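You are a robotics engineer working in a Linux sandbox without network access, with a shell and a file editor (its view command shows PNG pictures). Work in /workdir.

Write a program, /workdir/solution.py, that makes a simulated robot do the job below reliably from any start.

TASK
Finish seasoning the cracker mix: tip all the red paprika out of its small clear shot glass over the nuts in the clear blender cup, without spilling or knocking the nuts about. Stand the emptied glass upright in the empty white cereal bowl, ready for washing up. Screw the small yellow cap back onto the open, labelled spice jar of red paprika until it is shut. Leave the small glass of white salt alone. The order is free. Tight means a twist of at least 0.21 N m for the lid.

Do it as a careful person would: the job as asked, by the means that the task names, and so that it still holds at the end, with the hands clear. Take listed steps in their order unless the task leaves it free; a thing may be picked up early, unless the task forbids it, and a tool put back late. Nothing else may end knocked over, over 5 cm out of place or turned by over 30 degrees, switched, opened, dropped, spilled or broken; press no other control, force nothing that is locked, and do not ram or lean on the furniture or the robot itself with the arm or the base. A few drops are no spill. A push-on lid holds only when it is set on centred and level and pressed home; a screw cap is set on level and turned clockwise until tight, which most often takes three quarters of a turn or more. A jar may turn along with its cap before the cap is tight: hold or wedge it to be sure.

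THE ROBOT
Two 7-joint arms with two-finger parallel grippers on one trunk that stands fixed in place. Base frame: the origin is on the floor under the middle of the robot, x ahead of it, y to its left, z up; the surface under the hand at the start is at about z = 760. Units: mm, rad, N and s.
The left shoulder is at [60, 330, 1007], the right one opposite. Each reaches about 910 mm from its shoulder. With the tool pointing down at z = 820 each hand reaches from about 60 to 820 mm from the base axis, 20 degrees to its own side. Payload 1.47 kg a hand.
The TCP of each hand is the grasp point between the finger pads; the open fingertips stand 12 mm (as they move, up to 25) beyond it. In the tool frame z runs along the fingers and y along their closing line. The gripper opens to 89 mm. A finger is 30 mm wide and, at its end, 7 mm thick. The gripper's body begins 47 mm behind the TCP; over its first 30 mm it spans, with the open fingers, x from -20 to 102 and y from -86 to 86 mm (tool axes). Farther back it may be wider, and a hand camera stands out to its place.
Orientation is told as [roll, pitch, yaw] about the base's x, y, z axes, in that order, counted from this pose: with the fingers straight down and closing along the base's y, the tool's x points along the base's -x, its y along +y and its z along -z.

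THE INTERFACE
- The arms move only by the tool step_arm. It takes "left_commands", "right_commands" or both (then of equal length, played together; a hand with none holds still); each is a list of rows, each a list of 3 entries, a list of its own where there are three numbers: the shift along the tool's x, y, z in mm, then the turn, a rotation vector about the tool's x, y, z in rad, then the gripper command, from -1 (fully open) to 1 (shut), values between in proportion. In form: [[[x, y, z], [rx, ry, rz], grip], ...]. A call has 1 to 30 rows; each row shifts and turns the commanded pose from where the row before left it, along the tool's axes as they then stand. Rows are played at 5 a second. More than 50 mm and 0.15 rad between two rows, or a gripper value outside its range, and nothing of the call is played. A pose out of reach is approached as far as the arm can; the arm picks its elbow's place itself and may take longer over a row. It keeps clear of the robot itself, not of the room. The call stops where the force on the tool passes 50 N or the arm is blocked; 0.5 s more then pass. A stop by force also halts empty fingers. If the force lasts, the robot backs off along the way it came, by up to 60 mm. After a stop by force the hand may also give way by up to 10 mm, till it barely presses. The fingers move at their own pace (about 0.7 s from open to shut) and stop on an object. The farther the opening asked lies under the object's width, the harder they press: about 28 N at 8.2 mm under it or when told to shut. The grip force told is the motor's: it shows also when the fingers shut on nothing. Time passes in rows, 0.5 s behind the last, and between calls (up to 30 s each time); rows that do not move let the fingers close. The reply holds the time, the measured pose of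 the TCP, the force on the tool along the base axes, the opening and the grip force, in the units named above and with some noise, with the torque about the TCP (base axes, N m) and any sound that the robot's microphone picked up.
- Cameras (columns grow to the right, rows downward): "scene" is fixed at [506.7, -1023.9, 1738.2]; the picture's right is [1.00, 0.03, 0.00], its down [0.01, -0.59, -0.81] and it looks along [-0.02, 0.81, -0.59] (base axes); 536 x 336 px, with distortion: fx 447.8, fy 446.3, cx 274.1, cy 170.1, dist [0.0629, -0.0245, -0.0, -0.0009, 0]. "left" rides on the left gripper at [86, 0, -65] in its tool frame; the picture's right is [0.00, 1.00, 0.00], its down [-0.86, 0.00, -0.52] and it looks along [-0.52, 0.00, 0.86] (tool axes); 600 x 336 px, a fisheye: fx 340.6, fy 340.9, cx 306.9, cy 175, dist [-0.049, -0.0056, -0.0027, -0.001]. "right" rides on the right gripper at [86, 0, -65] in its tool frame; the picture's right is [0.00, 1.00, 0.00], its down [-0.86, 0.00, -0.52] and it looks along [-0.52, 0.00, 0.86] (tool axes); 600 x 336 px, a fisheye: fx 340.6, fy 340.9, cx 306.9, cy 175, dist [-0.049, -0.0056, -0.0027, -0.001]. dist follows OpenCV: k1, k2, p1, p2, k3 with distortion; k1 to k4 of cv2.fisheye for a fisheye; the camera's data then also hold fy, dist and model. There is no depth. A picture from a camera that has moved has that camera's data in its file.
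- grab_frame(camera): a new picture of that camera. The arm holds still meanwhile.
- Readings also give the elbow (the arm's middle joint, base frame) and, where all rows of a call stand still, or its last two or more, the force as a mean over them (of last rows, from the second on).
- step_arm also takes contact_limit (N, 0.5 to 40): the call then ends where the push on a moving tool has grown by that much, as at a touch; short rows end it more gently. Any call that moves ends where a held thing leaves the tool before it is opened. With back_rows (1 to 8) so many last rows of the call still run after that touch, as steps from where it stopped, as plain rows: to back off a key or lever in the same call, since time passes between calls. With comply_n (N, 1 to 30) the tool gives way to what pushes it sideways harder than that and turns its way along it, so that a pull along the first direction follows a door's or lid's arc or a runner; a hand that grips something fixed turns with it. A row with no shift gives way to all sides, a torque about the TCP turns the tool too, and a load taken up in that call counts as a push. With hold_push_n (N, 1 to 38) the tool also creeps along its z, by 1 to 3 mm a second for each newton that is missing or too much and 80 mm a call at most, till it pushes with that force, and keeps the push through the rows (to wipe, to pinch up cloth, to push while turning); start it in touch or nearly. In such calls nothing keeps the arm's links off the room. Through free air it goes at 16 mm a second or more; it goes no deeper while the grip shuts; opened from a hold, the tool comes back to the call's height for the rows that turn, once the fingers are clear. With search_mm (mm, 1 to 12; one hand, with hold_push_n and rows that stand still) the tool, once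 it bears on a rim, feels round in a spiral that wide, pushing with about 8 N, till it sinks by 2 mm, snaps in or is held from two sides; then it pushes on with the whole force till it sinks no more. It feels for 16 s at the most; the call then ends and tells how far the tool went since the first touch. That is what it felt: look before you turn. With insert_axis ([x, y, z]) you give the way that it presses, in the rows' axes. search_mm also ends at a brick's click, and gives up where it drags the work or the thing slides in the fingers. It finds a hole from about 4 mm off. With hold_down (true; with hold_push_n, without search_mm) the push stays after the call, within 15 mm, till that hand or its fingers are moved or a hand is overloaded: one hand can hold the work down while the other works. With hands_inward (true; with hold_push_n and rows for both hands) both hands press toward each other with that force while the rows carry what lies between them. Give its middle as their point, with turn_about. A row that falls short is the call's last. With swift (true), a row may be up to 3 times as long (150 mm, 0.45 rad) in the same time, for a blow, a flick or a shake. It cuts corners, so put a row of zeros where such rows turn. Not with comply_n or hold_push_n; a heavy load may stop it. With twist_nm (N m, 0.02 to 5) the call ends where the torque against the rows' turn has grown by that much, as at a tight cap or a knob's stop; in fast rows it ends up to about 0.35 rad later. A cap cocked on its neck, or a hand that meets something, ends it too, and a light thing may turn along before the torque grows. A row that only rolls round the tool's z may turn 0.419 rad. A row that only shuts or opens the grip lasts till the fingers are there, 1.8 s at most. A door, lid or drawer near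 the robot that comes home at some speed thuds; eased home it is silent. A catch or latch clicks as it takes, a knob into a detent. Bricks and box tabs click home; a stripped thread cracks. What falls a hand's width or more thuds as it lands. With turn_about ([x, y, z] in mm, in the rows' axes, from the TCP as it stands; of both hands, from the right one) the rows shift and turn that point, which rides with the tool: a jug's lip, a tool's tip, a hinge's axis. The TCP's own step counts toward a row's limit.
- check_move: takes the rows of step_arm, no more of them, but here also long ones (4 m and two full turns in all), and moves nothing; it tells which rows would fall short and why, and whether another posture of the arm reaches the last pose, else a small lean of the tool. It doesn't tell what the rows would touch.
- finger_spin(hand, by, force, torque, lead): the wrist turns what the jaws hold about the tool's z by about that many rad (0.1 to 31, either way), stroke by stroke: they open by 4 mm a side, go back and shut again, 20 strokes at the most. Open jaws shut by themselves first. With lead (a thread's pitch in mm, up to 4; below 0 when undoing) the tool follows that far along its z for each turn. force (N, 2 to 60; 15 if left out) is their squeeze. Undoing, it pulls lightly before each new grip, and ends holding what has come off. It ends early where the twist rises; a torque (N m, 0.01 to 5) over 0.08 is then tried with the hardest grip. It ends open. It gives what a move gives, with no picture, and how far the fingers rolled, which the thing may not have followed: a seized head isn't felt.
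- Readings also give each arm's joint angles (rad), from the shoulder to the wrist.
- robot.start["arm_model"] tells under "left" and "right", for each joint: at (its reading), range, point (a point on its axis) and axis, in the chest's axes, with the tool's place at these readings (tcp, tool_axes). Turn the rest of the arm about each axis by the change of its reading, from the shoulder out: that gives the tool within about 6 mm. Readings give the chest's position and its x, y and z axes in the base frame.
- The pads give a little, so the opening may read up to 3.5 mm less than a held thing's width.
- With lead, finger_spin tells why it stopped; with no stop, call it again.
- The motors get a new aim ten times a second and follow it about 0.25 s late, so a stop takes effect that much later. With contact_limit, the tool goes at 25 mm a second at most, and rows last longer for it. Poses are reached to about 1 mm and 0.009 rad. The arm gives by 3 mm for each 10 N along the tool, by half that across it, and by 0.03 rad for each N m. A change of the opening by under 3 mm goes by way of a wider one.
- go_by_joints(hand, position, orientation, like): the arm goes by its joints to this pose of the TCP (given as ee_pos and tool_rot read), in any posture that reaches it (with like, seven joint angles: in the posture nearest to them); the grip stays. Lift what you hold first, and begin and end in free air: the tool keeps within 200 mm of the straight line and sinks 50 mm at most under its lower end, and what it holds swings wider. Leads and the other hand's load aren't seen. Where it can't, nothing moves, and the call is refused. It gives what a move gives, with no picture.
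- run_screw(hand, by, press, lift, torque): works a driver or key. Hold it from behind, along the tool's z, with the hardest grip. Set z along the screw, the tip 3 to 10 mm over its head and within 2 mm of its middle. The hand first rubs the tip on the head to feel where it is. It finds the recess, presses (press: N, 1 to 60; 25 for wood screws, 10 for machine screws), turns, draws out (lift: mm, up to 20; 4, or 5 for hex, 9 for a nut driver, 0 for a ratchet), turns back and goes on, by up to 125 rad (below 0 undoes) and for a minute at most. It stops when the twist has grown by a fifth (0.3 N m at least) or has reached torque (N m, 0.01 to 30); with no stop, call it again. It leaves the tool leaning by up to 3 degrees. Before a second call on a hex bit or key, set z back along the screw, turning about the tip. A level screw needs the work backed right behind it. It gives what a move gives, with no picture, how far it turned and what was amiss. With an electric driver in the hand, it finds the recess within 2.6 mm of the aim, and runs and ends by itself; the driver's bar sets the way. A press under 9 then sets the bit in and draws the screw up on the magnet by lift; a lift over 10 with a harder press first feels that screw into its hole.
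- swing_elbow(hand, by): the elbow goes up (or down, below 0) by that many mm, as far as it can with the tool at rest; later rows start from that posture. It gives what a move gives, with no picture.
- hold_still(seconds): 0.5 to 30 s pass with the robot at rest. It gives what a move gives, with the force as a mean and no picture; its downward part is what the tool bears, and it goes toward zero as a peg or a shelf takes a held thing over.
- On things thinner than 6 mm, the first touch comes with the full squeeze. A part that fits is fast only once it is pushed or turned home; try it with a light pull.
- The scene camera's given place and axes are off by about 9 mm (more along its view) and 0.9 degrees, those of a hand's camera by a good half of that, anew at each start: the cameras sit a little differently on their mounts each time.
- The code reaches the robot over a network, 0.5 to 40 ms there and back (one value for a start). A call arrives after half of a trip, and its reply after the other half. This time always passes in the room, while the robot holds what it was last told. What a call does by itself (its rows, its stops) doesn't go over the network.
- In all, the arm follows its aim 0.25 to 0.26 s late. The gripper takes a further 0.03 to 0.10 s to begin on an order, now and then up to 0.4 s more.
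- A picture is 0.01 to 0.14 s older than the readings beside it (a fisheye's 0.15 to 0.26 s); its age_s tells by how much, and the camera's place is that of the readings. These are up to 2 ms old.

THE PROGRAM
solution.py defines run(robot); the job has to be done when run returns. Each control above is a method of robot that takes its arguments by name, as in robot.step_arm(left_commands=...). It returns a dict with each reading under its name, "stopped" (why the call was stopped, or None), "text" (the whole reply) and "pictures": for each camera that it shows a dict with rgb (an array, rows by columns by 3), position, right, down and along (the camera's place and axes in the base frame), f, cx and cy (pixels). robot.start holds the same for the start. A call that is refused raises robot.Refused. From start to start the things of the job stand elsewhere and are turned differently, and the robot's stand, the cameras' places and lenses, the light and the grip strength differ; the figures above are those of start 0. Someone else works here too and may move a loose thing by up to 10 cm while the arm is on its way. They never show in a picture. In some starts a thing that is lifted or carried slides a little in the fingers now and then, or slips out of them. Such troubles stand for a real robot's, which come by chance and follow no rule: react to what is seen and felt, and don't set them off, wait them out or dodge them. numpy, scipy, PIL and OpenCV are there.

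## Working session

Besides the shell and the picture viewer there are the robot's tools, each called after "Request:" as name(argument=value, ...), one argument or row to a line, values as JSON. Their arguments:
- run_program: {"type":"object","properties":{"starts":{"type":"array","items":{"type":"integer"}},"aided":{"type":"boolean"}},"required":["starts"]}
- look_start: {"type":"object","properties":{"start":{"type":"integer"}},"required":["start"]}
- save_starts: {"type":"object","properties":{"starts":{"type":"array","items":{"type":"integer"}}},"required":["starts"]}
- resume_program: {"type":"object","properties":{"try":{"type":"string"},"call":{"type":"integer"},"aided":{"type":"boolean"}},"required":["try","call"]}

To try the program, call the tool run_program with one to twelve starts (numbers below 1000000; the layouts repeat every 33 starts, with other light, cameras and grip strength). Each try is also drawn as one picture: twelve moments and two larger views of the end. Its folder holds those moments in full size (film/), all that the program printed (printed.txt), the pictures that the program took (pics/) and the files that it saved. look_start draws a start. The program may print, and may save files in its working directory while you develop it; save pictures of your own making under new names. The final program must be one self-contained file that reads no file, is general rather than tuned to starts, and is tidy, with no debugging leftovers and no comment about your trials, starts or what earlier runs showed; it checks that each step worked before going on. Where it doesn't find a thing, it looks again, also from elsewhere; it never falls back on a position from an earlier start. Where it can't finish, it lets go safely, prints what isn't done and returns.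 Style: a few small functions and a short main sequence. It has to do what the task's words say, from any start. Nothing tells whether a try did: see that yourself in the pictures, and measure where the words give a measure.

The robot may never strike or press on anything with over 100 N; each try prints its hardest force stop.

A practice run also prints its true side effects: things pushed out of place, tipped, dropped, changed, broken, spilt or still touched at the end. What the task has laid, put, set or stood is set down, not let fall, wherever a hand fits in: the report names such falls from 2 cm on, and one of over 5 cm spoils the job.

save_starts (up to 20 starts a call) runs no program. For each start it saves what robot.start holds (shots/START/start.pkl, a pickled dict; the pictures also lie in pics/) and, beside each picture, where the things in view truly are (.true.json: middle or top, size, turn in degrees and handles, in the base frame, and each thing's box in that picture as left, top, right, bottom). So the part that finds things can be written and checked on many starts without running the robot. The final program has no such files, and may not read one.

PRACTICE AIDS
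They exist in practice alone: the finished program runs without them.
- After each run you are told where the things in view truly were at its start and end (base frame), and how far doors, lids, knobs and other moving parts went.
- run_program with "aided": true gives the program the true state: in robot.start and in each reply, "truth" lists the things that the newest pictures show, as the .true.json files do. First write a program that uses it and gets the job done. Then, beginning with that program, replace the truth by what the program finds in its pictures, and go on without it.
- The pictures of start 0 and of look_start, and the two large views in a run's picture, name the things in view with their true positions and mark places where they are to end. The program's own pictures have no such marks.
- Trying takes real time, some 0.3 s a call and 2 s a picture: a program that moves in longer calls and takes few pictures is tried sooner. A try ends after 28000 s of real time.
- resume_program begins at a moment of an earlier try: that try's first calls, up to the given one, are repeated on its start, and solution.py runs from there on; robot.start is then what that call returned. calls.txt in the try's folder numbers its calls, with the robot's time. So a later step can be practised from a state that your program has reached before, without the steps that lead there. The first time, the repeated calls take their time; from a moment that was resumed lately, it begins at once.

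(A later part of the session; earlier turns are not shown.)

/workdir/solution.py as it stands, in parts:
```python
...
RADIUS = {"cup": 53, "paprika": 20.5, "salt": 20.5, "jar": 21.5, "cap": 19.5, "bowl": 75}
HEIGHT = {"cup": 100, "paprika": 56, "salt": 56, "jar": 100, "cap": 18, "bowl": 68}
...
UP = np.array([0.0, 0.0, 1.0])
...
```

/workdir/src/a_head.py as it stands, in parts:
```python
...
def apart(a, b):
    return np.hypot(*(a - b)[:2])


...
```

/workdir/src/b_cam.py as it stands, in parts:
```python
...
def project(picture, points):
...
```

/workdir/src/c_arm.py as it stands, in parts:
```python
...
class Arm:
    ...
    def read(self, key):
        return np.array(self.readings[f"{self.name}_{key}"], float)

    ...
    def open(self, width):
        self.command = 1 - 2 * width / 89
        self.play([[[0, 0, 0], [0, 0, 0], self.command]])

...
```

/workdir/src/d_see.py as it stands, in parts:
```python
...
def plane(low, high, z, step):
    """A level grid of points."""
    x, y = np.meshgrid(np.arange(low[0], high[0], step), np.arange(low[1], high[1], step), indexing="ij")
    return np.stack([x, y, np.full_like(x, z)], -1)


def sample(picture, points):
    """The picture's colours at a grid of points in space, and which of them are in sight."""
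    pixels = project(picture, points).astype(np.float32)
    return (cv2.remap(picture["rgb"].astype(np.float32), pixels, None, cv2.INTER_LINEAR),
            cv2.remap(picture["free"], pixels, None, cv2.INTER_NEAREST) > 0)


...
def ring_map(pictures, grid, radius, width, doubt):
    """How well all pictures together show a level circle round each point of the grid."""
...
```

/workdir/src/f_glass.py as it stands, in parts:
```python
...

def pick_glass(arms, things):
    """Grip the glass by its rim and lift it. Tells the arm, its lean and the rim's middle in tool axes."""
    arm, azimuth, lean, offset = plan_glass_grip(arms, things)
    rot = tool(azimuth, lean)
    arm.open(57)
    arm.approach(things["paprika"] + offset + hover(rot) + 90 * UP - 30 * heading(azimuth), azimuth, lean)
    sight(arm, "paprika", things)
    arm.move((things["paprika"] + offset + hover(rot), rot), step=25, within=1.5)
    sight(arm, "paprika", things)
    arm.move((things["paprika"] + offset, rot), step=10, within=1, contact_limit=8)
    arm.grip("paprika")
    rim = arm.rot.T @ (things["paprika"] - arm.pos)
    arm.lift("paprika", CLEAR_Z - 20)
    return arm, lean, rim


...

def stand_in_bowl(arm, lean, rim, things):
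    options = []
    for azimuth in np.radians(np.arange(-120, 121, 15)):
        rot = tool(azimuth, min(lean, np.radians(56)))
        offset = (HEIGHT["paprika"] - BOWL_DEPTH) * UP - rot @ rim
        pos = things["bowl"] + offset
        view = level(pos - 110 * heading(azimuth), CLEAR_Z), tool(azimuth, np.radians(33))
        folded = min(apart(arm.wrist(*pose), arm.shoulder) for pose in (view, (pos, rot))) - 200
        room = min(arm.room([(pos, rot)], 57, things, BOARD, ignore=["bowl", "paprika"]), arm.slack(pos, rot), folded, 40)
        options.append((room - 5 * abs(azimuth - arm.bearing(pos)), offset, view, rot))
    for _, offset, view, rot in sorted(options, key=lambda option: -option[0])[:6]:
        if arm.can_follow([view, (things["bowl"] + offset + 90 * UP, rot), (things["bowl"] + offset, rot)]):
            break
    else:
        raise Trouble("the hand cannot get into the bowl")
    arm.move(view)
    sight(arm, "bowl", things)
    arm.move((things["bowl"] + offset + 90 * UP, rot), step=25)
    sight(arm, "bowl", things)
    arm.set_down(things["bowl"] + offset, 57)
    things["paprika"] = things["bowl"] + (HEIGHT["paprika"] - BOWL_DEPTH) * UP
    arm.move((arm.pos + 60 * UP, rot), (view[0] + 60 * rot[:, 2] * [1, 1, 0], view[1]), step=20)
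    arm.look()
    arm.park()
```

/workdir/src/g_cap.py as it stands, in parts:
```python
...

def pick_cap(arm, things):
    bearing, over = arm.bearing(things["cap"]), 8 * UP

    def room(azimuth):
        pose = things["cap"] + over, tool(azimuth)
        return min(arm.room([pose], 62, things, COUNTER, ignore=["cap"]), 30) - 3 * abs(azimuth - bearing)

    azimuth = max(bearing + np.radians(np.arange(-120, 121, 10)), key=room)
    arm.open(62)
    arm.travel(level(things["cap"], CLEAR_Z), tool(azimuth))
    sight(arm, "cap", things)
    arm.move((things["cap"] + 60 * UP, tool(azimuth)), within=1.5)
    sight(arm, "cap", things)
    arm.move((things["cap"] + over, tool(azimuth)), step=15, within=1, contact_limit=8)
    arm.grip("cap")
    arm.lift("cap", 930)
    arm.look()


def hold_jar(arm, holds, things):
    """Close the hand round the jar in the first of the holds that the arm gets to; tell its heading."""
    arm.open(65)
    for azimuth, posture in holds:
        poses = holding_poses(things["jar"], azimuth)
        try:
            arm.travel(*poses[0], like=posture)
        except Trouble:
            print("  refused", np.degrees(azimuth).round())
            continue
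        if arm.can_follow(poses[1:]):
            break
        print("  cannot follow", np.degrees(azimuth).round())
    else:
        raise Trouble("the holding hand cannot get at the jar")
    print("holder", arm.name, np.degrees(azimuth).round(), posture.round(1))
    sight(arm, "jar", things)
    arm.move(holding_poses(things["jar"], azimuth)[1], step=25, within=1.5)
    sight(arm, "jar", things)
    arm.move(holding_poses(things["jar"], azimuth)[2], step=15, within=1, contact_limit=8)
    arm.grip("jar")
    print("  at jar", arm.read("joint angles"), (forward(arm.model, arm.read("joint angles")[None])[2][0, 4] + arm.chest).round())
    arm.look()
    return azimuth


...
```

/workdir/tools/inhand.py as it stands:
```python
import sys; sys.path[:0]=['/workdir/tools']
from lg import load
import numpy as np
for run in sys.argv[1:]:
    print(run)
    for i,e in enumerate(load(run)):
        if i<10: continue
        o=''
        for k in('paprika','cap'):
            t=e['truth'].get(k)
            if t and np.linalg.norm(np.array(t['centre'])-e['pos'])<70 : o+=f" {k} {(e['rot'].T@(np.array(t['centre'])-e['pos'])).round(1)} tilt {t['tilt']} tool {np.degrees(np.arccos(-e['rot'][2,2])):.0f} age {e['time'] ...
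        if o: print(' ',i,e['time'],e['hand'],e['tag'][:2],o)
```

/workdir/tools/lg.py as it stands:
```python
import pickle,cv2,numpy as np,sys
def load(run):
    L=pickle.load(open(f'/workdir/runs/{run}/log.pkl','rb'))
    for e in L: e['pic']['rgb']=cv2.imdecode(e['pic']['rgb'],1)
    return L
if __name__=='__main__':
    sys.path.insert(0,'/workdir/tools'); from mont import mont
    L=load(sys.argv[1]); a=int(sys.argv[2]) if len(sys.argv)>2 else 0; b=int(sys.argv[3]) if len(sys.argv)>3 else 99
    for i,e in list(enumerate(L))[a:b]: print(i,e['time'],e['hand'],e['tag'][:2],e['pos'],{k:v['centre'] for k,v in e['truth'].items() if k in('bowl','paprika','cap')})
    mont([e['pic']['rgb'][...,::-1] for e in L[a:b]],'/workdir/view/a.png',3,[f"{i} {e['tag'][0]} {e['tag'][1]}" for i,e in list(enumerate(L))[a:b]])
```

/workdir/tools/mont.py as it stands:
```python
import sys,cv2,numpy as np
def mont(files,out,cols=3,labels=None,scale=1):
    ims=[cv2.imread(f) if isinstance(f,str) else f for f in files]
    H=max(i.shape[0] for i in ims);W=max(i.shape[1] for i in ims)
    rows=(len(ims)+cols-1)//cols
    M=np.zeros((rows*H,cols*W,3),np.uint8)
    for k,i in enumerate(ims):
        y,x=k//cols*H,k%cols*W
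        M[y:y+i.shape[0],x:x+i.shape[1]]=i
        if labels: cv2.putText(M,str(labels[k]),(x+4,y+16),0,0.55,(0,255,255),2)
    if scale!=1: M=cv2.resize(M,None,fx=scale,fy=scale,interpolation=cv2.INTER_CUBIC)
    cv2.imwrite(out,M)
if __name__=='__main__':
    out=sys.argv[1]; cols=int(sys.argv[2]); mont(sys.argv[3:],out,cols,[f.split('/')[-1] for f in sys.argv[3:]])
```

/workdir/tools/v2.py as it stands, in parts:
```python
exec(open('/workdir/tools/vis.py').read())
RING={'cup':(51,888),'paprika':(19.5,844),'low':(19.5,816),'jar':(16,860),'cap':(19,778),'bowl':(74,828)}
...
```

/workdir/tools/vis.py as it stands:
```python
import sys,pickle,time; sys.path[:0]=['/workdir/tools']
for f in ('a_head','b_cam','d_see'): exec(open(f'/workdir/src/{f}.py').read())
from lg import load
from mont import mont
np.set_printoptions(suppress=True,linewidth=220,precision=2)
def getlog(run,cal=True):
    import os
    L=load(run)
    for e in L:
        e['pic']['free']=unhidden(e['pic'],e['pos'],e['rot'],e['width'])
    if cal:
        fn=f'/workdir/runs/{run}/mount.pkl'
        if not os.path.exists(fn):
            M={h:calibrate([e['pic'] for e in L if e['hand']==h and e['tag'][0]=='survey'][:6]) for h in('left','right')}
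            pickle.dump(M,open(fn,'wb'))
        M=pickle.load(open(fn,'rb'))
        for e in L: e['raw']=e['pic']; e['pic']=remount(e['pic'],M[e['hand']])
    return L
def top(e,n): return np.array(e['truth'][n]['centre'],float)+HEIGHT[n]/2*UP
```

View /workdir/view/a.png

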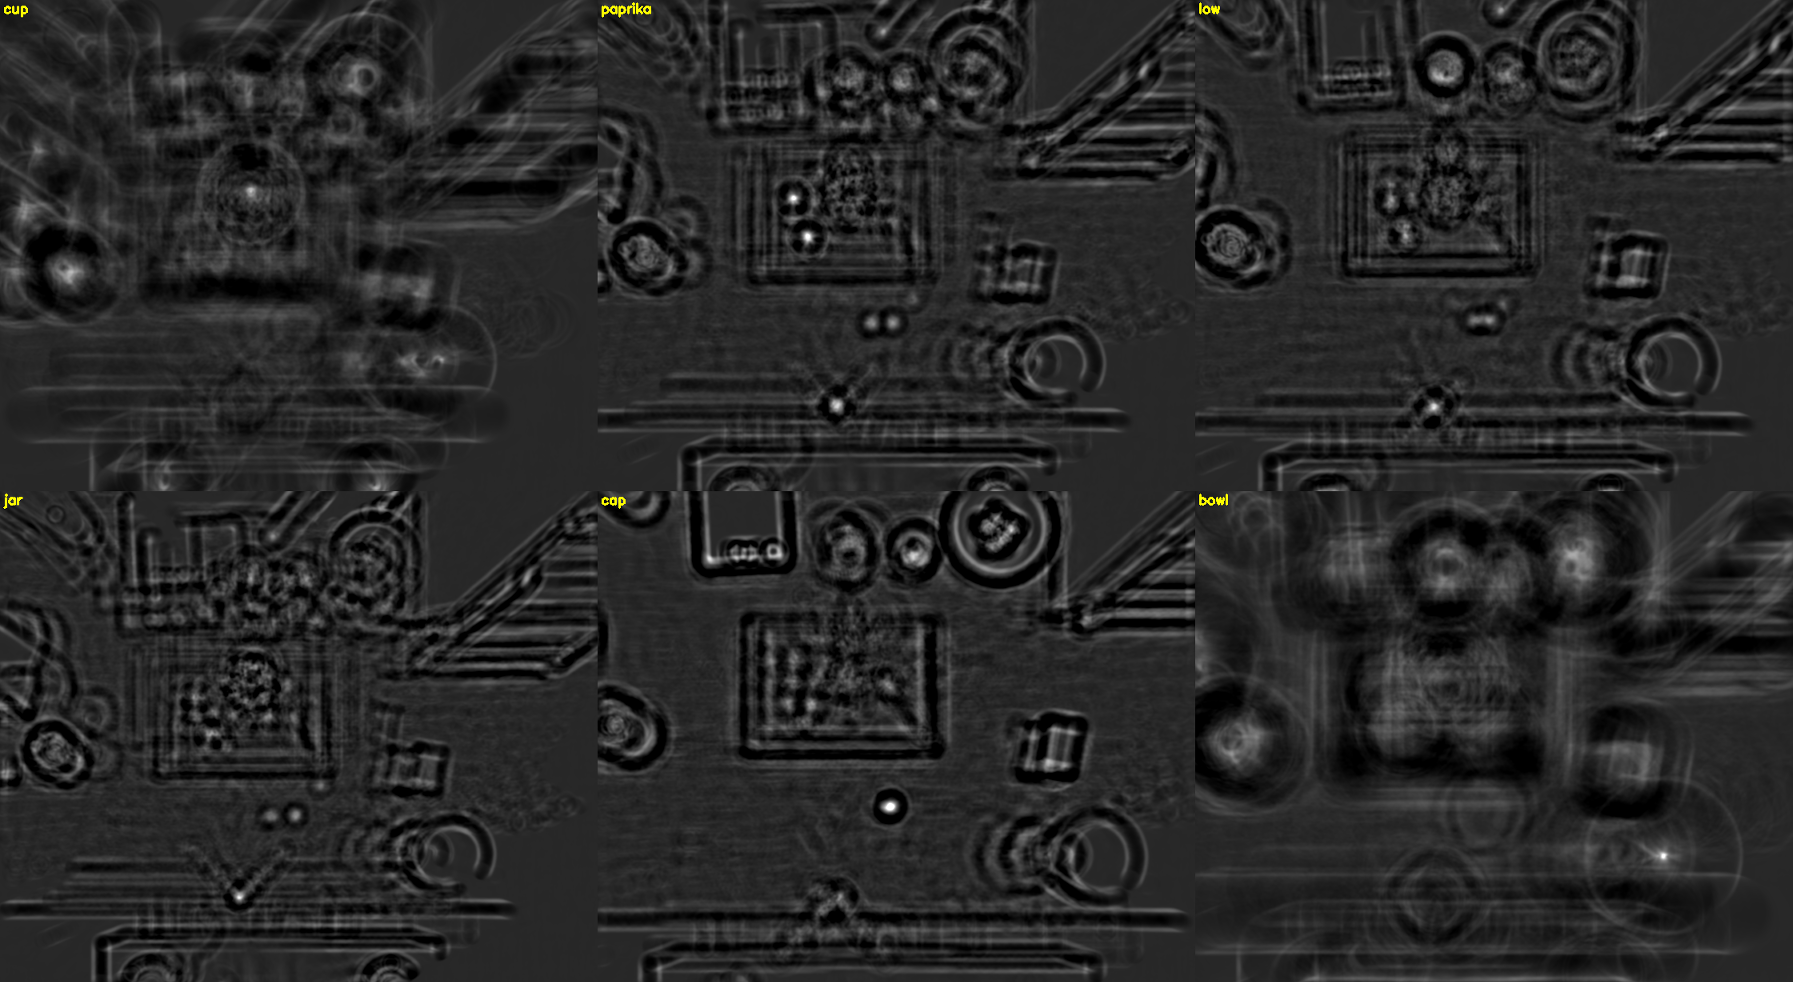

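```bash
cd /workdir && cat > tools/v3.py <<'EOF'
exec(open('/workdir/tools/vis.py').read())
runs='011_start0 011_start1 012_start25 014_start7 014_start8 014_start11 014_start3'.split()
def imedges(p):
    s=cv2.GaussianBlur(np.log(p['rgb'].astype(np.float32)+25),(0,0),0.6)
    g=cv2.Sobel(s,-1,1,0,scale=1/8)+1j*cv2.Sobel(s,-1,0,1,scale=1/8)
    t=(g**2).mean(-1)/((abs(g)**2).mean(-1)+0.04**2)
    return np.dstack([t.real,t.imag]).astype(np.float32)
A=np.linspace(0,2*np.pi,72,endpoint=False); C=np.c_[np.cos(A),np.sin(A),0*A]
acc={}
for run in runs:
    L=getlog(run)
    for e in L:
        if 'survey' not in e['tag'][0] and e['tag'][0]!='sight': continue
        E=imedges(e['pic']); near=e['tag'][0]=='sight'
        for n in e['truth']:
            if near and not {'paprika':'pick_glass','cup':'pour','bowl':'stand_in_bowl','cap':'pick_cap','jar':'hold_jar','salt':'-'}[n]==e['tag'][1]: continue
            c=top(e,n); rs=np.arange(0.35,1.15,0.5/RADIUS[n])*RADIUS[n]; zs=np.arange(10,-HEIGHT[n]-5,-0.5)
            P=c+rs[None,:,None,None]*C+zs[:,None,None,None]*UP
            uv=project(e['pic'],P); t=np.roll(uv,1,2)-np.roll(uv,-1,2); nn=(t[...,0]+1j*t[...,1])*1j; nn=(nn/abs(nn))**2
            u=uv.reshape(len(zs),-1,2).astype(np.float32)
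            v=cv2.remap(E,u,None,cv2.INTER_LINEAR).reshape(*nn.shape,2); ok=cv2.remap(e['pic']['free'],u,None,cv2.INTER_NEAREST).reshape(nn.shape)>0
            s=((v[...,0]*nn.real+v[...,1]*nn.imag)*ok).sum(-1); a=acc.setdefault((n,near),[0,0,rs,zs]); a[0]+=s; a[1]+=ok.sum(-1)
ims=[];lab=[]
from scipy.ndimage import maximum_filter
for (n,near),(s,k,rs,zs) in sorted(acc.items()):
    m=s/k; pk=np.argwhere((m==maximum_filter(m,(7,3)))&(m>0.15)); pk=sorted(pk,key=lambda p:-m[tuple(p)])[:8]
    print(n,near,[(round(float(rs[j]),1),float(zs[i]),round(float(m[i,j]),2)) for i,j in pk])
    im=cv2.resize(np.clip(m*350+30,0,255).astype(np.uint8),None,fx=3,fy=3,interpolation=cv2.INTER_NEAREST); ims.append(cv2.applyColorMap(im,cv2.COLORMAP_JET)); lab.append(f'{n[:4]}{int(near)}')
W=sum(i.shape[1]+10 for i in ims); M=np.zeros((720,W,3),np.uint8); x=0
for i,l in zip(ims,lab): M[20:20+i.shape[0],x:x+i.shape[1]]=i[:700]; cv2.putText(M,l,(x,14),0,.5,(255,255,255)); x+=i.shape[1]+10
cv2.imwrite('view/a.png',M)
EOF
python3 tools/v3.py
```

```text
bowl False [(73.7, -1.0, 0.8), (32.7, -60.0, 0.34), (34.7, -55.0, 0.32), (31.7, -52.0, 0.32), (63.2, -35.5, 0.22)]
bowl True [(75.7, -3.5, 0.79), (76.7, -8.5, 0.77), (33.2, -52.0, 0.39), (32.2, -61.0, 0.38), (35.2, -59.0, 0.38), (35.7, -71.5, 0.37), (26.2, -39.5, 0.27), (31.7, -26.5, 0.26)]
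cap False [(18.3, -2.0, 0.81), (20.8, -11.0, 0.69)]
cap True [(18.3, 0.0, 0.82), (20.3, -13.0, 0.54)]
cup False [(47.0, 1.0, 0.48), (46.0, -20.5, 0.28), (48.0, -15.0, 0.27), (36.0, -11.0, 0.25), (51.5, -10.5, 0.23), (42.0, -83.5, 0.22), (39.5, -89.5, 0.21), (34.0, -99.0, 0.21)]
cup True [(46.5, 4.5, 0.64), (50.0, -3.0, 0.48), (45.0, -8.5, 0.44), (44.0, -21.0, 0.38), (49.0, -17.5, 0.35), (42.5, -15.0, 0.32), (48.0, -28.5, 0.32), (42.5, -33.5, 0.31)]
jar False [(20.5, -26.5, 0.41), (15.5, 2.0, 0.39), (18.5, -5.0, 0.37), (13.5, -1.5, 0.34), (20.5, -42.5, 0.33), (12.0, -14.5, 0.27), (15.0, -18.5, 0.26), (13.0, -19.5, 0.25)]
jar True [(19.5, -33.0, 0.54), (14.5, -5.5, 0.48), (18.0, -7.5, 0.47), (18.0, -10.0, 0.47), (15.5, -2.0, 0.44), (18.5, -39.0, 0.38), (12.0, -20.5, 0.38), (21.0, -47.5, 0.38)]
paprika False [(20.2, 0.5, 0.55), (15.7, -41.5, 0.39), (16.2, -4.5, 0.38), (13.2, 3.5, 0.27), (12.7, -39.5, 0.26), (19.7, -14.5, 0.23), (18.7, -26.0, 0.2), (19.2, -23.5, 0.2)]
paprika True [(20.7, -10.0, 0.62), (19.7, -4.0, 0.61), (19.2, -2.0, 0.61), (14.2, -42.0, 0.52), (15.7, -53.0, 0.48), (15.7, -13.5, 0.43), (15.7, -29.0, 0.41), (17.7, -23.5, 0.39)]
salt False [(20.2, 0.0, 0.58), (13.7, -39.5, 0.46), (15.2, -43.0, 0.46), (16.2, -6.0, 0.4), (12.7, 3.0, 0.3), (17.2, -49.5, 0.3), (7.7, -28.0, 0.15)]
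```

View /workdir/view/a.png

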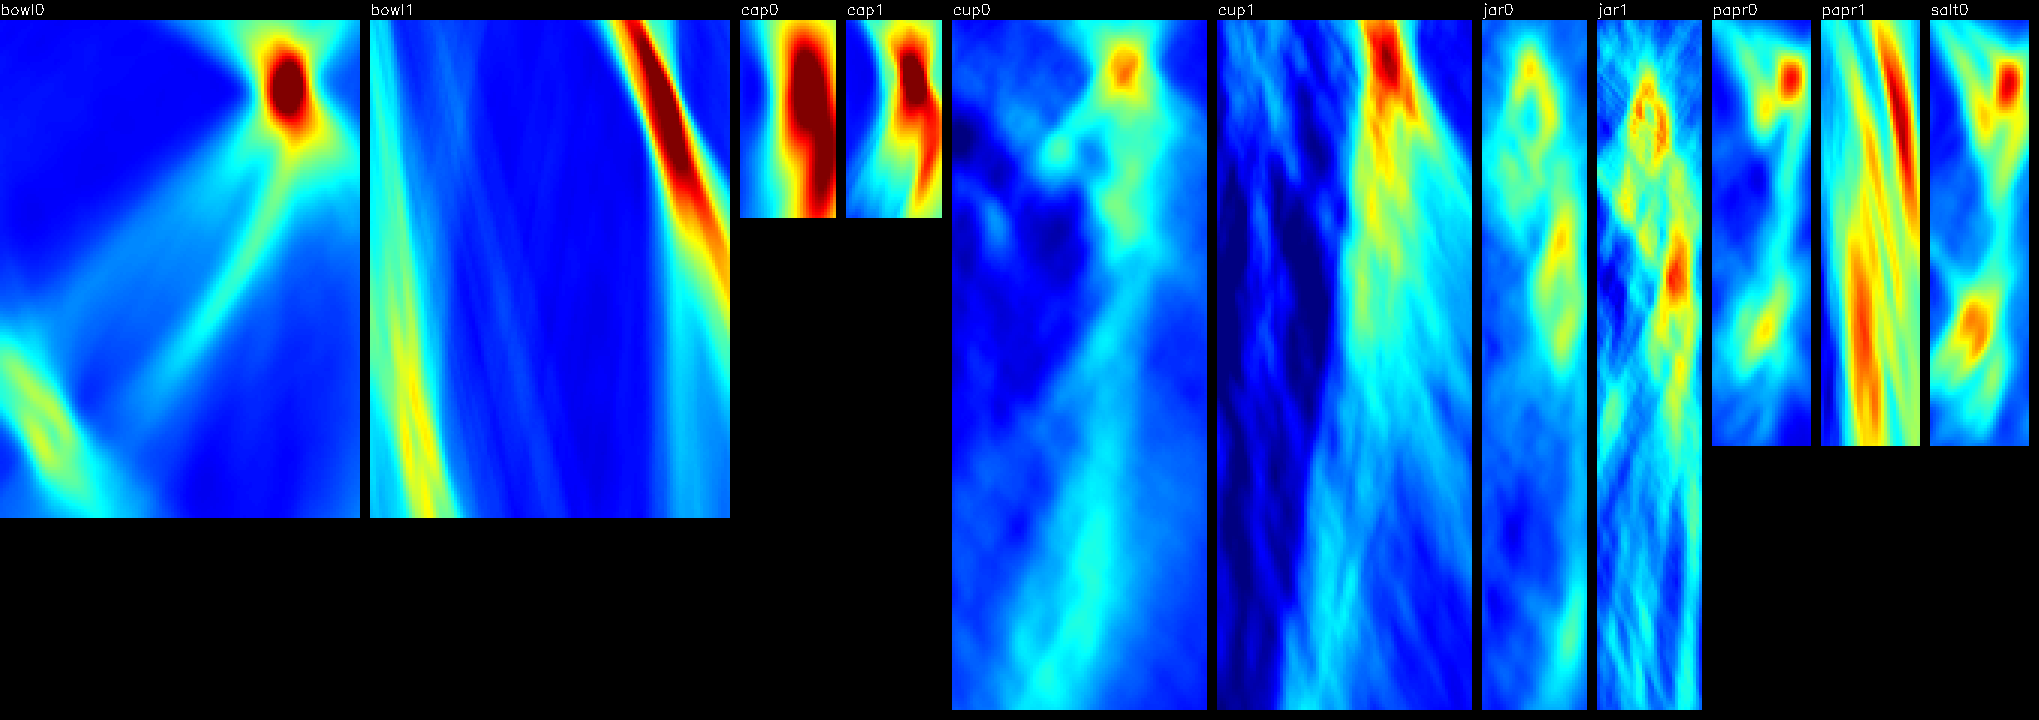

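```bash
cd /workdir && cat > tools/v4.py <<'EOF'
exec(open('/workdir/tools/vis.py').read())
A=np.linspace(0,2*np.pi,24,endpoint=False); C=np.c_[np.cos(A),np.sin(A),0*A]
def crop(e,c,half=70,k=3,rings=()):
    u=project(e['pic'],c); M=np.array([[k,0,-k*(u[0]-half)],[0,k,-k*(u[1]-half)]]); im=cv2.warpAffine(e['pic']['rgb'][...,::-1].copy(),M,(2*half*k,2*half*k),flags=cv2.INTER_CUBIC)
    for cc,r in rings:
        for p in project(e['pic'],cc+r*C): cv2.circle(im,tuple(np.round(M@[*p,1]).astype(int).tolist()),1,(0,255,0),-1)
    return im
if __name__=='__main__':
  ims=[];lab=[]
  for run in sys.argv[1:]:
    for e in getlog(run):
        if 'hold_jar' in e['tag'] or 'screw_cap' in e['tag'][:2] and len(lab)%5:
            c=top(e,'jar'); ims.append(crop(e,c-10*UP,70,3,[(c,15.5)])); lab.append(run[4:]+' '+e['tag'][0])
  mont(ims,'view/a.png',5,lab)
EOF
python3 tools/v4.py 014_start3 014_start7 014_start11
```

```text
(no output)
```

View /workdir/view/a.png

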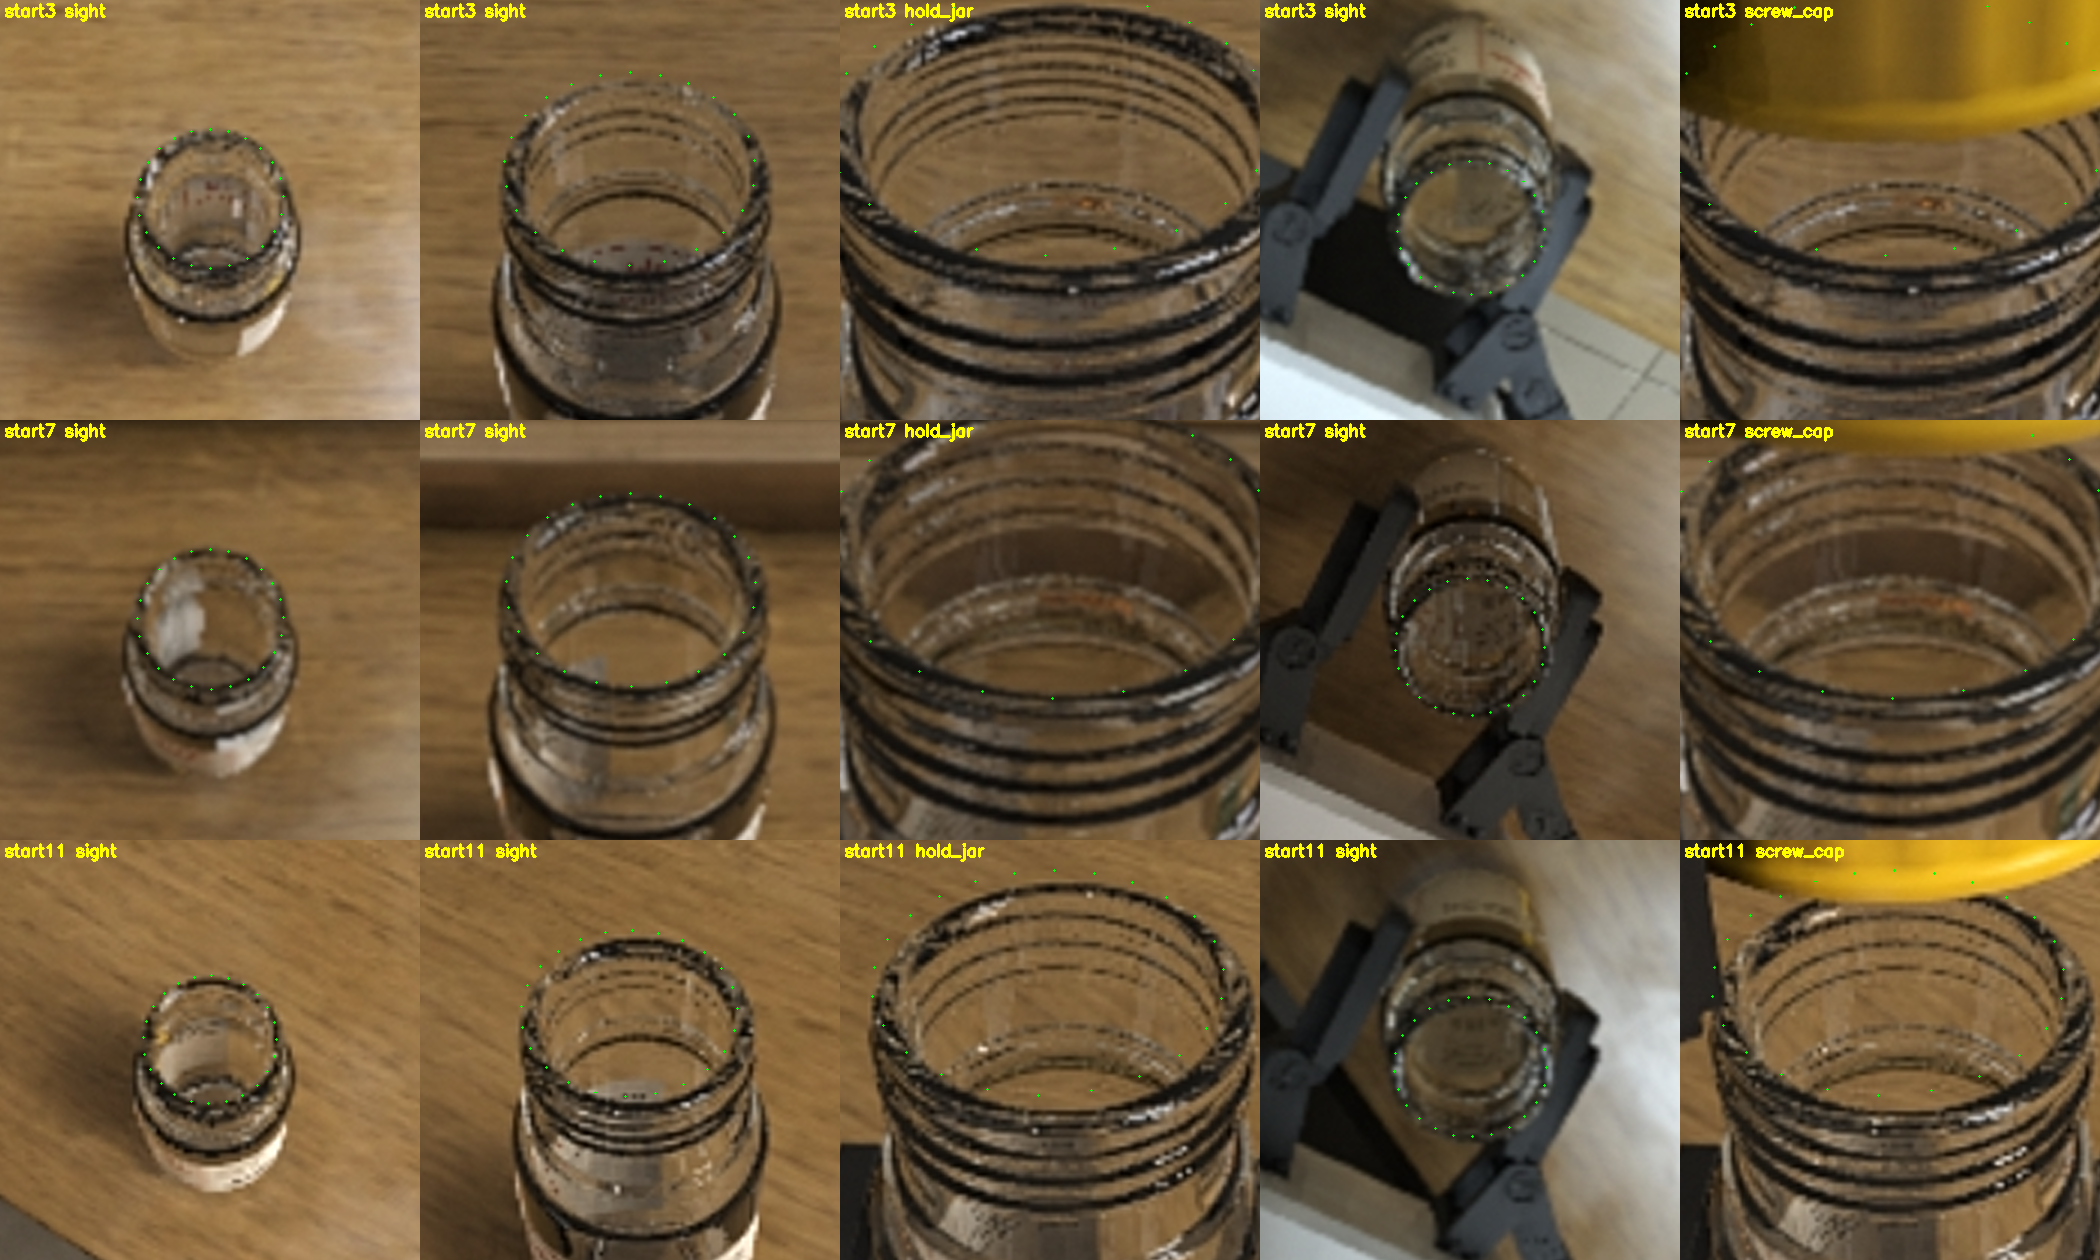

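```bash
cd /workdir && python3 tools/inhand.py 014_start3 014_start7 014_start11 013_start2; cat > tools/v5.py <<'EOF'
exec(open('/workdir/tools/vis.py').read())
ims=[];lab=[]
for run in sys.argv[1:]:
    k=0
    for e in getlog(run):
        if e['tag'][0] in('pick_cap','screw_cap') or e['tag'][:2]==['sight','screw_cap']:
            k+=1
            if k<4: ims.append(e['pic']['rgb'][...,::-1]); lab.append(run[4:]+' '+e['tag'][0])
mont(ims,'view/a.png',3,lab)
EOF
python3 tools/v5.py 014_start3 014_start7 014_start11
```

```text
014_start3
  12 66.7 left ['sight', 'pour']  paprika [-13.8   0.1  17. ] tilt 12 tool 33 age 0 w 39.5
  13 73.1 left ['pour', 'glass']  paprika [-14.7   0.6  17. ] tilt 45 tool 0 age 0 w 39.5
  14 91.9 left ['pour', 'glass']  paprika [-14.8   0.6  17.2] tilt 45 tool 0 age 0 w 39.5
  15 100.4 left ['sight', 'stand_in_bowl']  paprika [-13.8   0.5  17.3] tilt 12 tool 33 age 0 w 39.5
  16 103.4 left ['sight', 'stand_in_bowl']  paprika [-13.9   0.3  17.9] tilt 1 tool 45 age 0 w 39.5
  19 131.3 left ['sight', 'pick_cap']  cap [ 0.  -0.8 68.4] tilt 0 tool 0 age 0 w 61.8
  20 139.3 left ['pick_cap', 'close_jar']  cap [ 0.1  0.6 17.4] tilt 0 tool 0 age 0 w 38.7
  24 163.2 left ['sight', 'screw_cap']  cap [-0.   0.2 17.3] tilt 0 tool 0 age 0 w 38.7
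  25 167.3 right ['screw_cap', 'close_jar']  cap [69.  -1.4  2.3] tilt 0 tool 80 age 0 w 42.7
  26 258.2 right ['screw_cap', 'close_jar']  cap [43.2 -0.   6.6] tilt 0 tool 80 age 0 w 42.4
014_start7
  12 66.2 right ['sight', 'pour']  paprika [-14.2  -0.2  17. ] tilt 12 tool 33 age 0 w 40.7
  13 72.6 right ['pour', 'glass']  paprika [-14.3  -0.7  16.3] tilt 45 tool 0 age 0 w 40.7
  14 91.3 right ['pour', 'glass']  paprika [-13.3  -0.3  18. ] tilt 40 tool 0 age 0 w 40.5
  15 99.3 right ['sight', 'stand_in_bowl']  paprika [-13.5  -0.8  17.8] tilt 7 tool 33 age 0 w 40.1
  16 102.1 right ['sight', 'stand_in_bowl']  paprika [-13.7  -0.5  17.4] tilt 6 tool 45 age 0 w 40.1
  19 125.1 left ['sight', 'pick_cap']  cap [ 0.   0.2 68.5] tilt 0 tool 0 age 0 w 61.9
  20 133.8 left ['pick_cap', 'close_jar']  cap [ 0.1 -0.4 18. ] tilt 0 tool 0 age 0 w 38.7
  24 156.8 left ['sight', 'screw_cap']  cap [0.3 0.5 9.3] tilt 0 tool 0 age 0 w 38.5
  26 246.8 right ['screw_cap', 'close_jar']  cap [41.7 -0.5  2. ] tilt 0 tool 80 age 0 w 42.5
014_start11
  12 68.3 left ['sight', 'pour']  paprika [-13.9   0.3  17.2] tilt 12 tool 33 age 0 w 40.0
  13 74.7 left ['pour', 'glass']  paprika [-14.    0.3  16.8] tilt 45 tool 0 age 0 w 40.0
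  14 94.1 left ['pour', 'glass']  paprika [-9.6  1.7 19.4] tilt 36 tool 0 age 0 w 39.6
  15 103.5 left ['sight', 'stand_in_bowl']  paprika [-9.8  2.2 19.3] tilt 5 tool 33 age 0 w 39.6
  16 106.3 left ['sight', 'stand_in_bowl']  paprika [-11.7   2.3  17.1] tilt 15 tool 45 age 0 w 39.6
  19 128.8 left ['sight', 'pick_cap']  cap [-0.4  0.  68.7] tilt 0 tool 0 age 0 w 61.5
  20 137.5 left ['pick_cap', 'close_jar']  cap [-0.5  0.2 12.3] tilt 0 tool 0 age 0 w 38.7
  24 163.2 left ['sight', 'screw_cap']  cap [-0.8  0.3  6.2] tilt 0 tool 0 age 0 w 38.4
013_start2Traceback (most recent call last):
  File "/workdir/tools/inhand.py", line 6, in <module>
    for i,e in enumerate(load(run)):
                         ~~~~^^^^^
  File "/workdir/tools/lg.py", line 3, in load
    L=pickle.load(open(f'/workdir/runs/{run}/log.pkl','rb'))
                  ~~~~^^^^^^^^^^^^^^^^^^^^^^^^^^^^^^^^^^^^^
FileNotFoundError: [Errno 2] No such file or directory: '/workdir/runs/013_start2/log.pkl'
```

View /workdir/view/a.png

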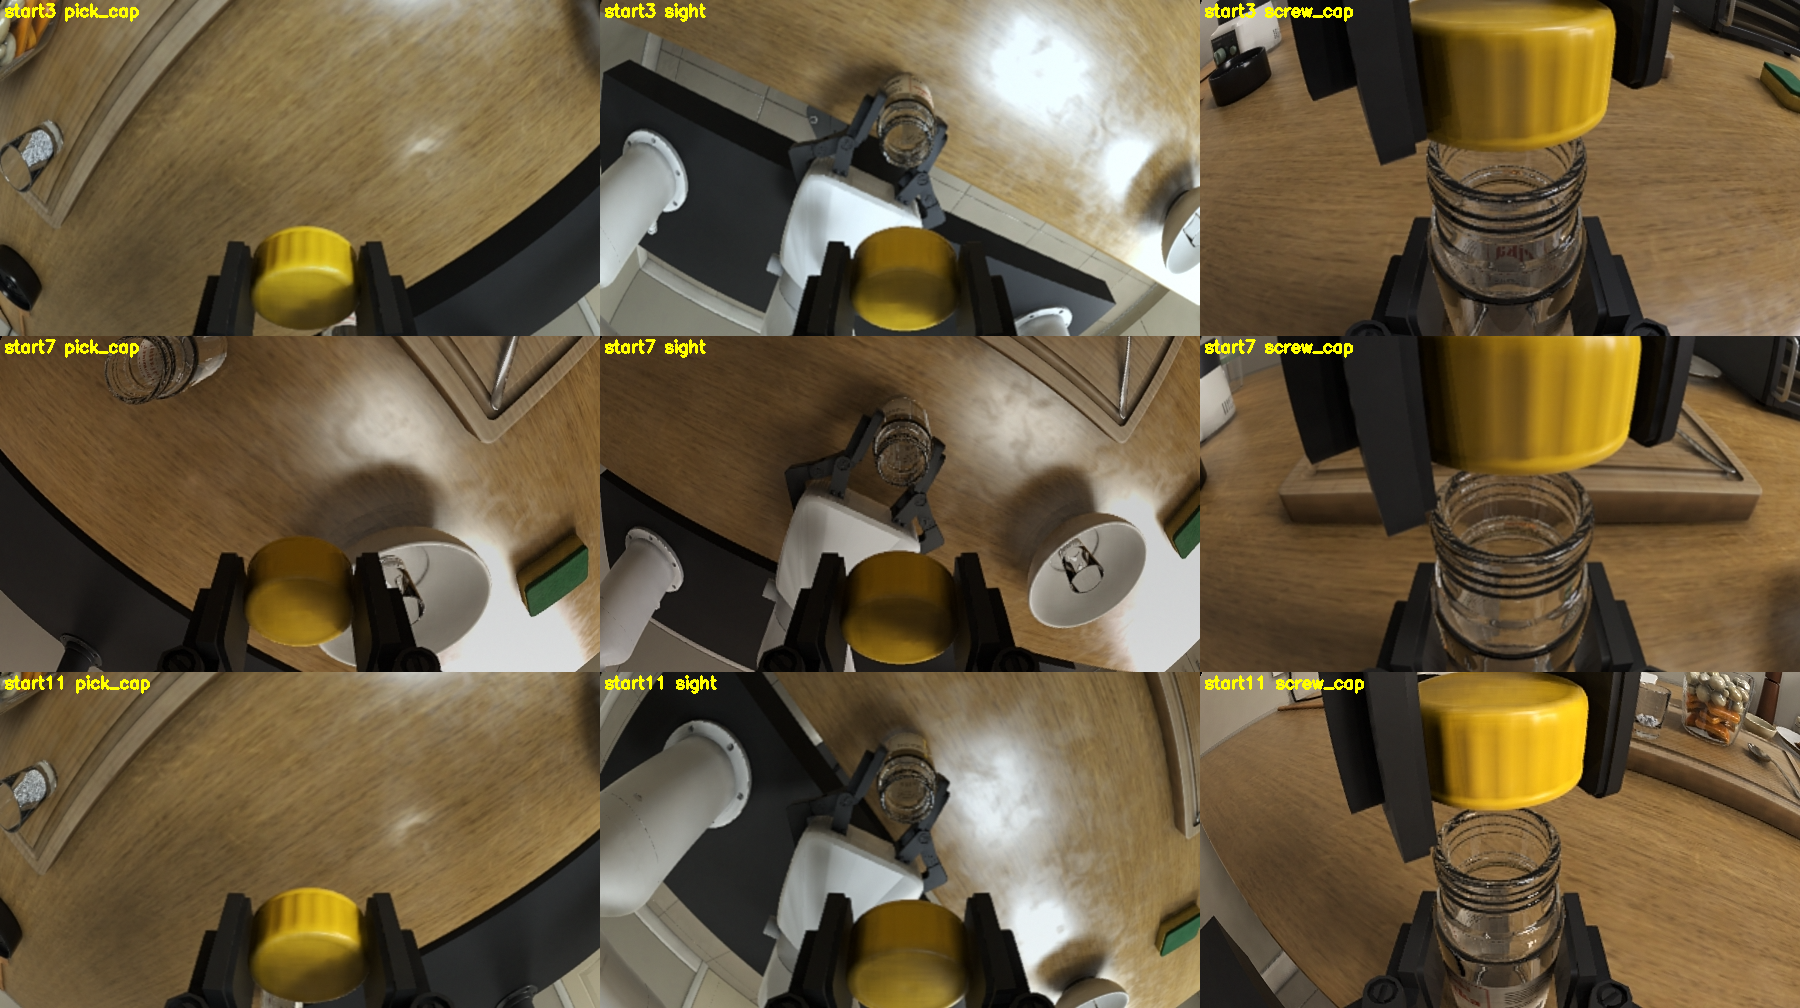

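```bash
cd /workdir && cat > tools/v6.py <<'EOF'
exec(open('/workdir/tools/vis.py').read())
RG={'cup':[(47,1)],'glass':[(20.2,0),(20.2,0),(15,-42)],'jar':[(15.5,0),(18,-6),(20.5,-27),(20.5,-42)],'cap':[(18.5,-1)],'bowl':[(73.7,-1)]}
def tint(P,c,r):
    g=plane(c-r,c+r+.1,c[2],r/3); out=[]
    for p in P:
        col,seen=sample(p,g)
        if seen.all(): out.append(col.mean((0,1)))
    return np.median([[o[0]/o.sum(),o[1]/o.sum(),o[2]/o.sum(),o.mean()] for o in out],0) if out else None
for run in sys.argv[1:]:
    L=getlog(run); S=[e for e in L if e['tag'][0]=='survey']; P=[e['pic'] for e in S]
    T={n:top(S[-1],n) for n in S[-1]['truth']}; print(run)
    for n,z,dz in (('cup',888,-15),('glass',844,-40),('glass',816,-40),('jar',860,-65),('cap',778,0),('bowl',828,-50)):
        g=plane((170,-600),(1000,480),z,1.5); m=np.mean([ring_map(P,g+d*UP,r,1.3,1.0) for r,d in RG[n]],0); o=''
        for k in range(4 if n in('glass','jar') else 2):
            i=np.unravel_index(m.argmax(),m.shape); w=[t for t in T if apart(T[t],g[i])<12]
            o+=f' | {w[0] if w else g[i][:2].round()} {m[i]:.2f} {tint(P,g[i]+dz*UP,8 if n not in("cup","bowl") else 25)}'; m[np.linalg.norm(g-g[i],axis=-1)<30]=0
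        print('  ',n,z,o)
EOF
python3 tools/v6.py 011_start0 011_start1 012_start25 014_start7 014_start8 014_start11 014_start3
```

```text
011_start0
   cup 888  | cup 0.40 [  0.36   0.34   0.29 133.89] | [576. 404.] 0.22 [ 0.41  0.34  0.25 25.46]
   glass 844  | salt 0.40 [  0.34   0.33   0.33 144.2 ] | jar 0.21 [ 0.4   0.34  0.27 87.03] | [898. -70.] 0.14 [  0.44   0.34   0.21 102.94] | [ 842. -272.] 0.13 [  0.43   0.35   0.22 118.04]
   glass 816  | paprika 0.29 [ 0.43  0.33  0.24 64.18] | jar 0.23 [  0.36   0.34   0.31 159.56] | [635. 474.] 0.16 [ 0.43  0.33  0.24 19.41] | [ 854. -300.] 0.15 [  0.44   0.35   0.22 116.44]
   jar 860  | jar 0.31 [ 0.39  0.34  0.27 84.58] | salt 0.15 [  0.36   0.33   0.31 109.89] | [719. 112.] 0.14 [ 0.44  0.33  0.23 67.54] | [755.  74.] 0.11 [  0.39   0.34   0.27 117.07]
   cap 778  | cap 0.67 [  0.49   0.41   0.1  174.  ] | [989. 225.] 0.31 [  0.34   0.34   0.33 186.85]
   bowl 828  | bowl 0.63 [  0.33   0.33   0.34 225.68] | [ 970. -148.] 0.23 [  0.34   0.33   0.33 152.81]
011_start1
   cup 888  | cup 0.45 [  0.38   0.35   0.28 102.96] | [ 832. -148.] 0.16 [ 0.4   0.34  0.26 72.07]
   glass 844  | salt 0.38 [  0.35   0.33   0.32 113.51] | paprika 0.32 [ 0.48  0.32  0.21 58.62] | [736. 159.] 0.13 [  0.37   0.35   0.28 110.77] | jar 0.13 [  0.37   0.34   0.29 105.33]
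   glass 816  | cap 0.19 [  0.51   0.4    0.08 132.52] | [911. 154.] 0.17 [  0.36   0.34   0.3  127.86] | salt 0.15 [ 0.43  0.34  0.23 73.46] | jar 0.15 [ 0.4   0.34  0.26 70.47]
   jar 860  | jar 0.23 [ 0.38  0.34  0.28 95.87] | [569. 478.] 0.15 [ 0.47  0.34  0.18 47.79] | salt 0.12 [ 0.36  0.33  0.31 98.62] | [730. 146.] 0.12 [  0.37   0.34   0.28 120.53]
   cap 778  | cap 0.76 [  0.51   0.4    0.08 132.37] | [936.  26.] 0.27 [ 0.44  0.36  0.2  68.6 ]
   bowl 828  | bowl 0.71 [  0.34   0.33   0.32 171.92] | [ 935. -105.] 0.21 [  0.35   0.34   0.31 131.88]
012_start25
   cup 888  | cup 0.39 [  0.38   0.35   0.28 121.84] | [502. 420.] 0.26 [ 0.41  0.33  0.26 23.47]
   glass 844  | salt 0.47 [  0.36   0.33   0.31 102.5 ] | cap 0.18 [  0.44   0.38   0.17 183.65] | jar 0.16 [ 0.4   0.34  0.26 70.61] | [ 960. -117.] 0.14 [  0.33   0.34   0.33 181.49]
   glass 816  | paprika 0.41 [ 0.5   0.32  0.19 67.36] | cap 0.27 [  0.49   0.41   0.09 167.16] | jar 0.20 [ 0.4   0.34  0.26 80.52] | [870. 116.] 0.17 [ 0.39  0.34  0.27 90.75]
   jar 860  | jar 0.27 [ 0.41  0.34  0.25 70.14] | salt 0.19 [ 0.37  0.34  0.3  88.19] | [413.   8.] 0.18 [  0.48   0.4    0.12 165.02] | [ 998. -166.] 0.14 [  0.33   0.34   0.33 169.48]
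   cap 778  | cap 0.66 [  0.49   0.41   0.09 167.08] | [887. -24.] 0.30 [ 0.43  0.36  0.2  80.87]
   bowl 828  | bowl 0.49 [  0.35   0.34   0.32 185.14] | [ 899. -148.] 0.19 [  0.35   0.34   0.31 146.23]
014_start7
   cup 888  | cup 0.37 [  0.38   0.35   0.27 104.79] | [632. 465.] 0.25 [  0.36   0.34   0.3  132.93]
   glass 844  | salt 0.46 [ 0.36  0.34  0.3  71.45] | paprika 0.45 [ 0.49  0.32  0.19 60.76] | jar 0.33 [ 0.39  0.34  0.27 76.65] | [1000. -104.] 0.17 [ 0.47  0.34  0.19 62.4 ]
   glass 816  | jar 0.27 [ 0.4   0.34  0.27 72.78] | cap 0.24 [  0.5    0.4    0.09 148.82] | salt 0.16 [ 0.38  0.34  0.28 77.57] | [ 758. -352.] 0.16 [  0.42   0.34   0.23 118.98]
   jar 860  | jar 0.41 [ 0.39  0.34  0.27 74.4 ] | salt 0.20 [ 0.38  0.34  0.29 78.12] | paprika 0.18 [ 0.46  0.32  0.22 68.7 ] | [860. -56.] 0.14 [ 0.41  0.35  0.24 93.99]
   cap 778  | cap 0.67 [  0.47   0.38   0.15 149.26] | [884. 310.] 0.30 [  0.35   0.34   0.31 159.8 ]
   bowl 828  | bowl 0.65 [  0.34   0.34   0.32 193.73] | [ 899. -190.] 0.23 [  0.36   0.34   0.3  143.68]
014_start8
   cup 888  | cup 0.37 [  0.36   0.35   0.29 127.86] | [575. 386.] 0.27 [ 0.39  0.34  0.27 20.53]
   glass 844  | salt 0.42 [  0.34   0.33   0.33 106.24] | jar 0.15 [ 0.39  0.34  0.27 81.24] | [ 908. -112.] 0.15 [ 0.44  0.35  0.22 97.97] | [ 588. -303.] 0.14 [ 0.26  0.43  0.3  87.41]
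   glass 816  | paprika 0.34 [ 0.48  0.32  0.2  68.89] | [965.  58.] 0.20 [  0.36   0.34   0.3  108.9 ] | [ 586. -300.] 0.16 [ 0.48  0.38  0.14 65.15] | jar 0.16 [ 0.39  0.34  0.27 73.67]
   jar 860  | jar 0.21 [ 0.37  0.34  0.29 92.2 ] | [497. -32.] 0.15 [  0.45   0.35   0.21 119.64] | salt 0.15 [  0.35   0.33   0.32 109.57] | [878. -40.] 0.14 [ 0.44  0.33  0.22 75.22]
   cap 778  | cap 0.68 [  0.49   0.41   0.1  164.95] | [990. 177.] 0.38 [  0.33   0.34   0.33 193.21]
   bowl 828  | bowl 0.56 [  0.34   0.33   0.33 198.57] | [ 990. -196.] 0.28 [  0.34   0.34   0.32 157.47]
014_start11
   cup 888  | cup 0.42 [  0.36   0.35   0.29 118.14] | [502. 456.] 0.25 [ 0.39  0.35  0.26 22.04]
   glass 844  | salt 0.50 [  0.34   0.34   0.32 113.36] | paprika 0.41 [ 0.47  0.32  0.2  58.32] | [414.  50.] 0.19 [  0.42   0.37   0.21 163.91] | [964. -78.] 0.15 [  0.34   0.34   0.32 181.32]
   glass 816  | cap 0.25 [  0.47   0.4    0.12 166.21] | [869. 164.] 0.17 [ 0.37  0.34  0.29 85.54] | jar 0.17 [ 0.39  0.35  0.26 79.94] | salt 0.17 [ 0.42  0.34  0.24 79.05]
   jar 860  | jar 0.23 [ 0.39  0.35  0.26 80.26] | salt 0.21 [  0.37   0.34   0.29 101.81] | [413.  50.] 0.19 [  0.42   0.37   0.21 160.33] | paprika 0.13 [ 0.4   0.34  0.26 72.04]
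   cap 778  | cap 0.69 [  0.47   0.4    0.12 167.5 ] | [884. 411.] 0.31 [  0.33   0.34   0.33 185.27]
   bowl 828  | bowl 0.57 [  0.34   0.34   0.33 202.24] | [ 899. -105.] 0.19 [  0.36   0.34   0.31 143.05]
014_start3
   cup 888  | cup 0.38 [  0.35   0.35   0.3  132.03] | [548. 398.] 0.25 [ 0.34  0.34  0.32 22.62]
   glass 844  | salt 0.44 [ 0.33  0.34  0.34 88.44] | paprika 0.42 [ 0.45  0.33  0.23 55.55] | jar 0.24 [ 0.39  0.34  0.27 80.16] | [1000.  -16.] 0.14 [ 0.43  0.34  0.22 93.81]
   glass 816  | jar 0.25 [ 0.38  0.34  0.27 87.44] | cap 0.22 [  0.45   0.4    0.15 172.32] | [914.  57.] 0.17 [  0.35   0.34   0.31 125.76] | [ 806. -351.] 0.15 [  0.4    0.35   0.26 128.37]
   jar 860  | jar 0.33 [ 0.38  0.34  0.27 82.16] | salt 0.17 [  0.36   0.34   0.3  104.75] | paprika 0.16 [ 0.42  0.33  0.24 61.88] | [455. -33.] 0.15 [  0.45   0.37   0.19 161.42]
   cap 778  | cap 0.67 [  0.45   0.4    0.15 172.75] | [934. 310.] 0.32 [  0.32   0.34   0.34 198.28]
   bowl 828  | bowl 0.41 [  0.35   0.33   0.32 171.05] | [ 942. -192.] 0.24 [  0.34   0.33   0.33 170.11]
```

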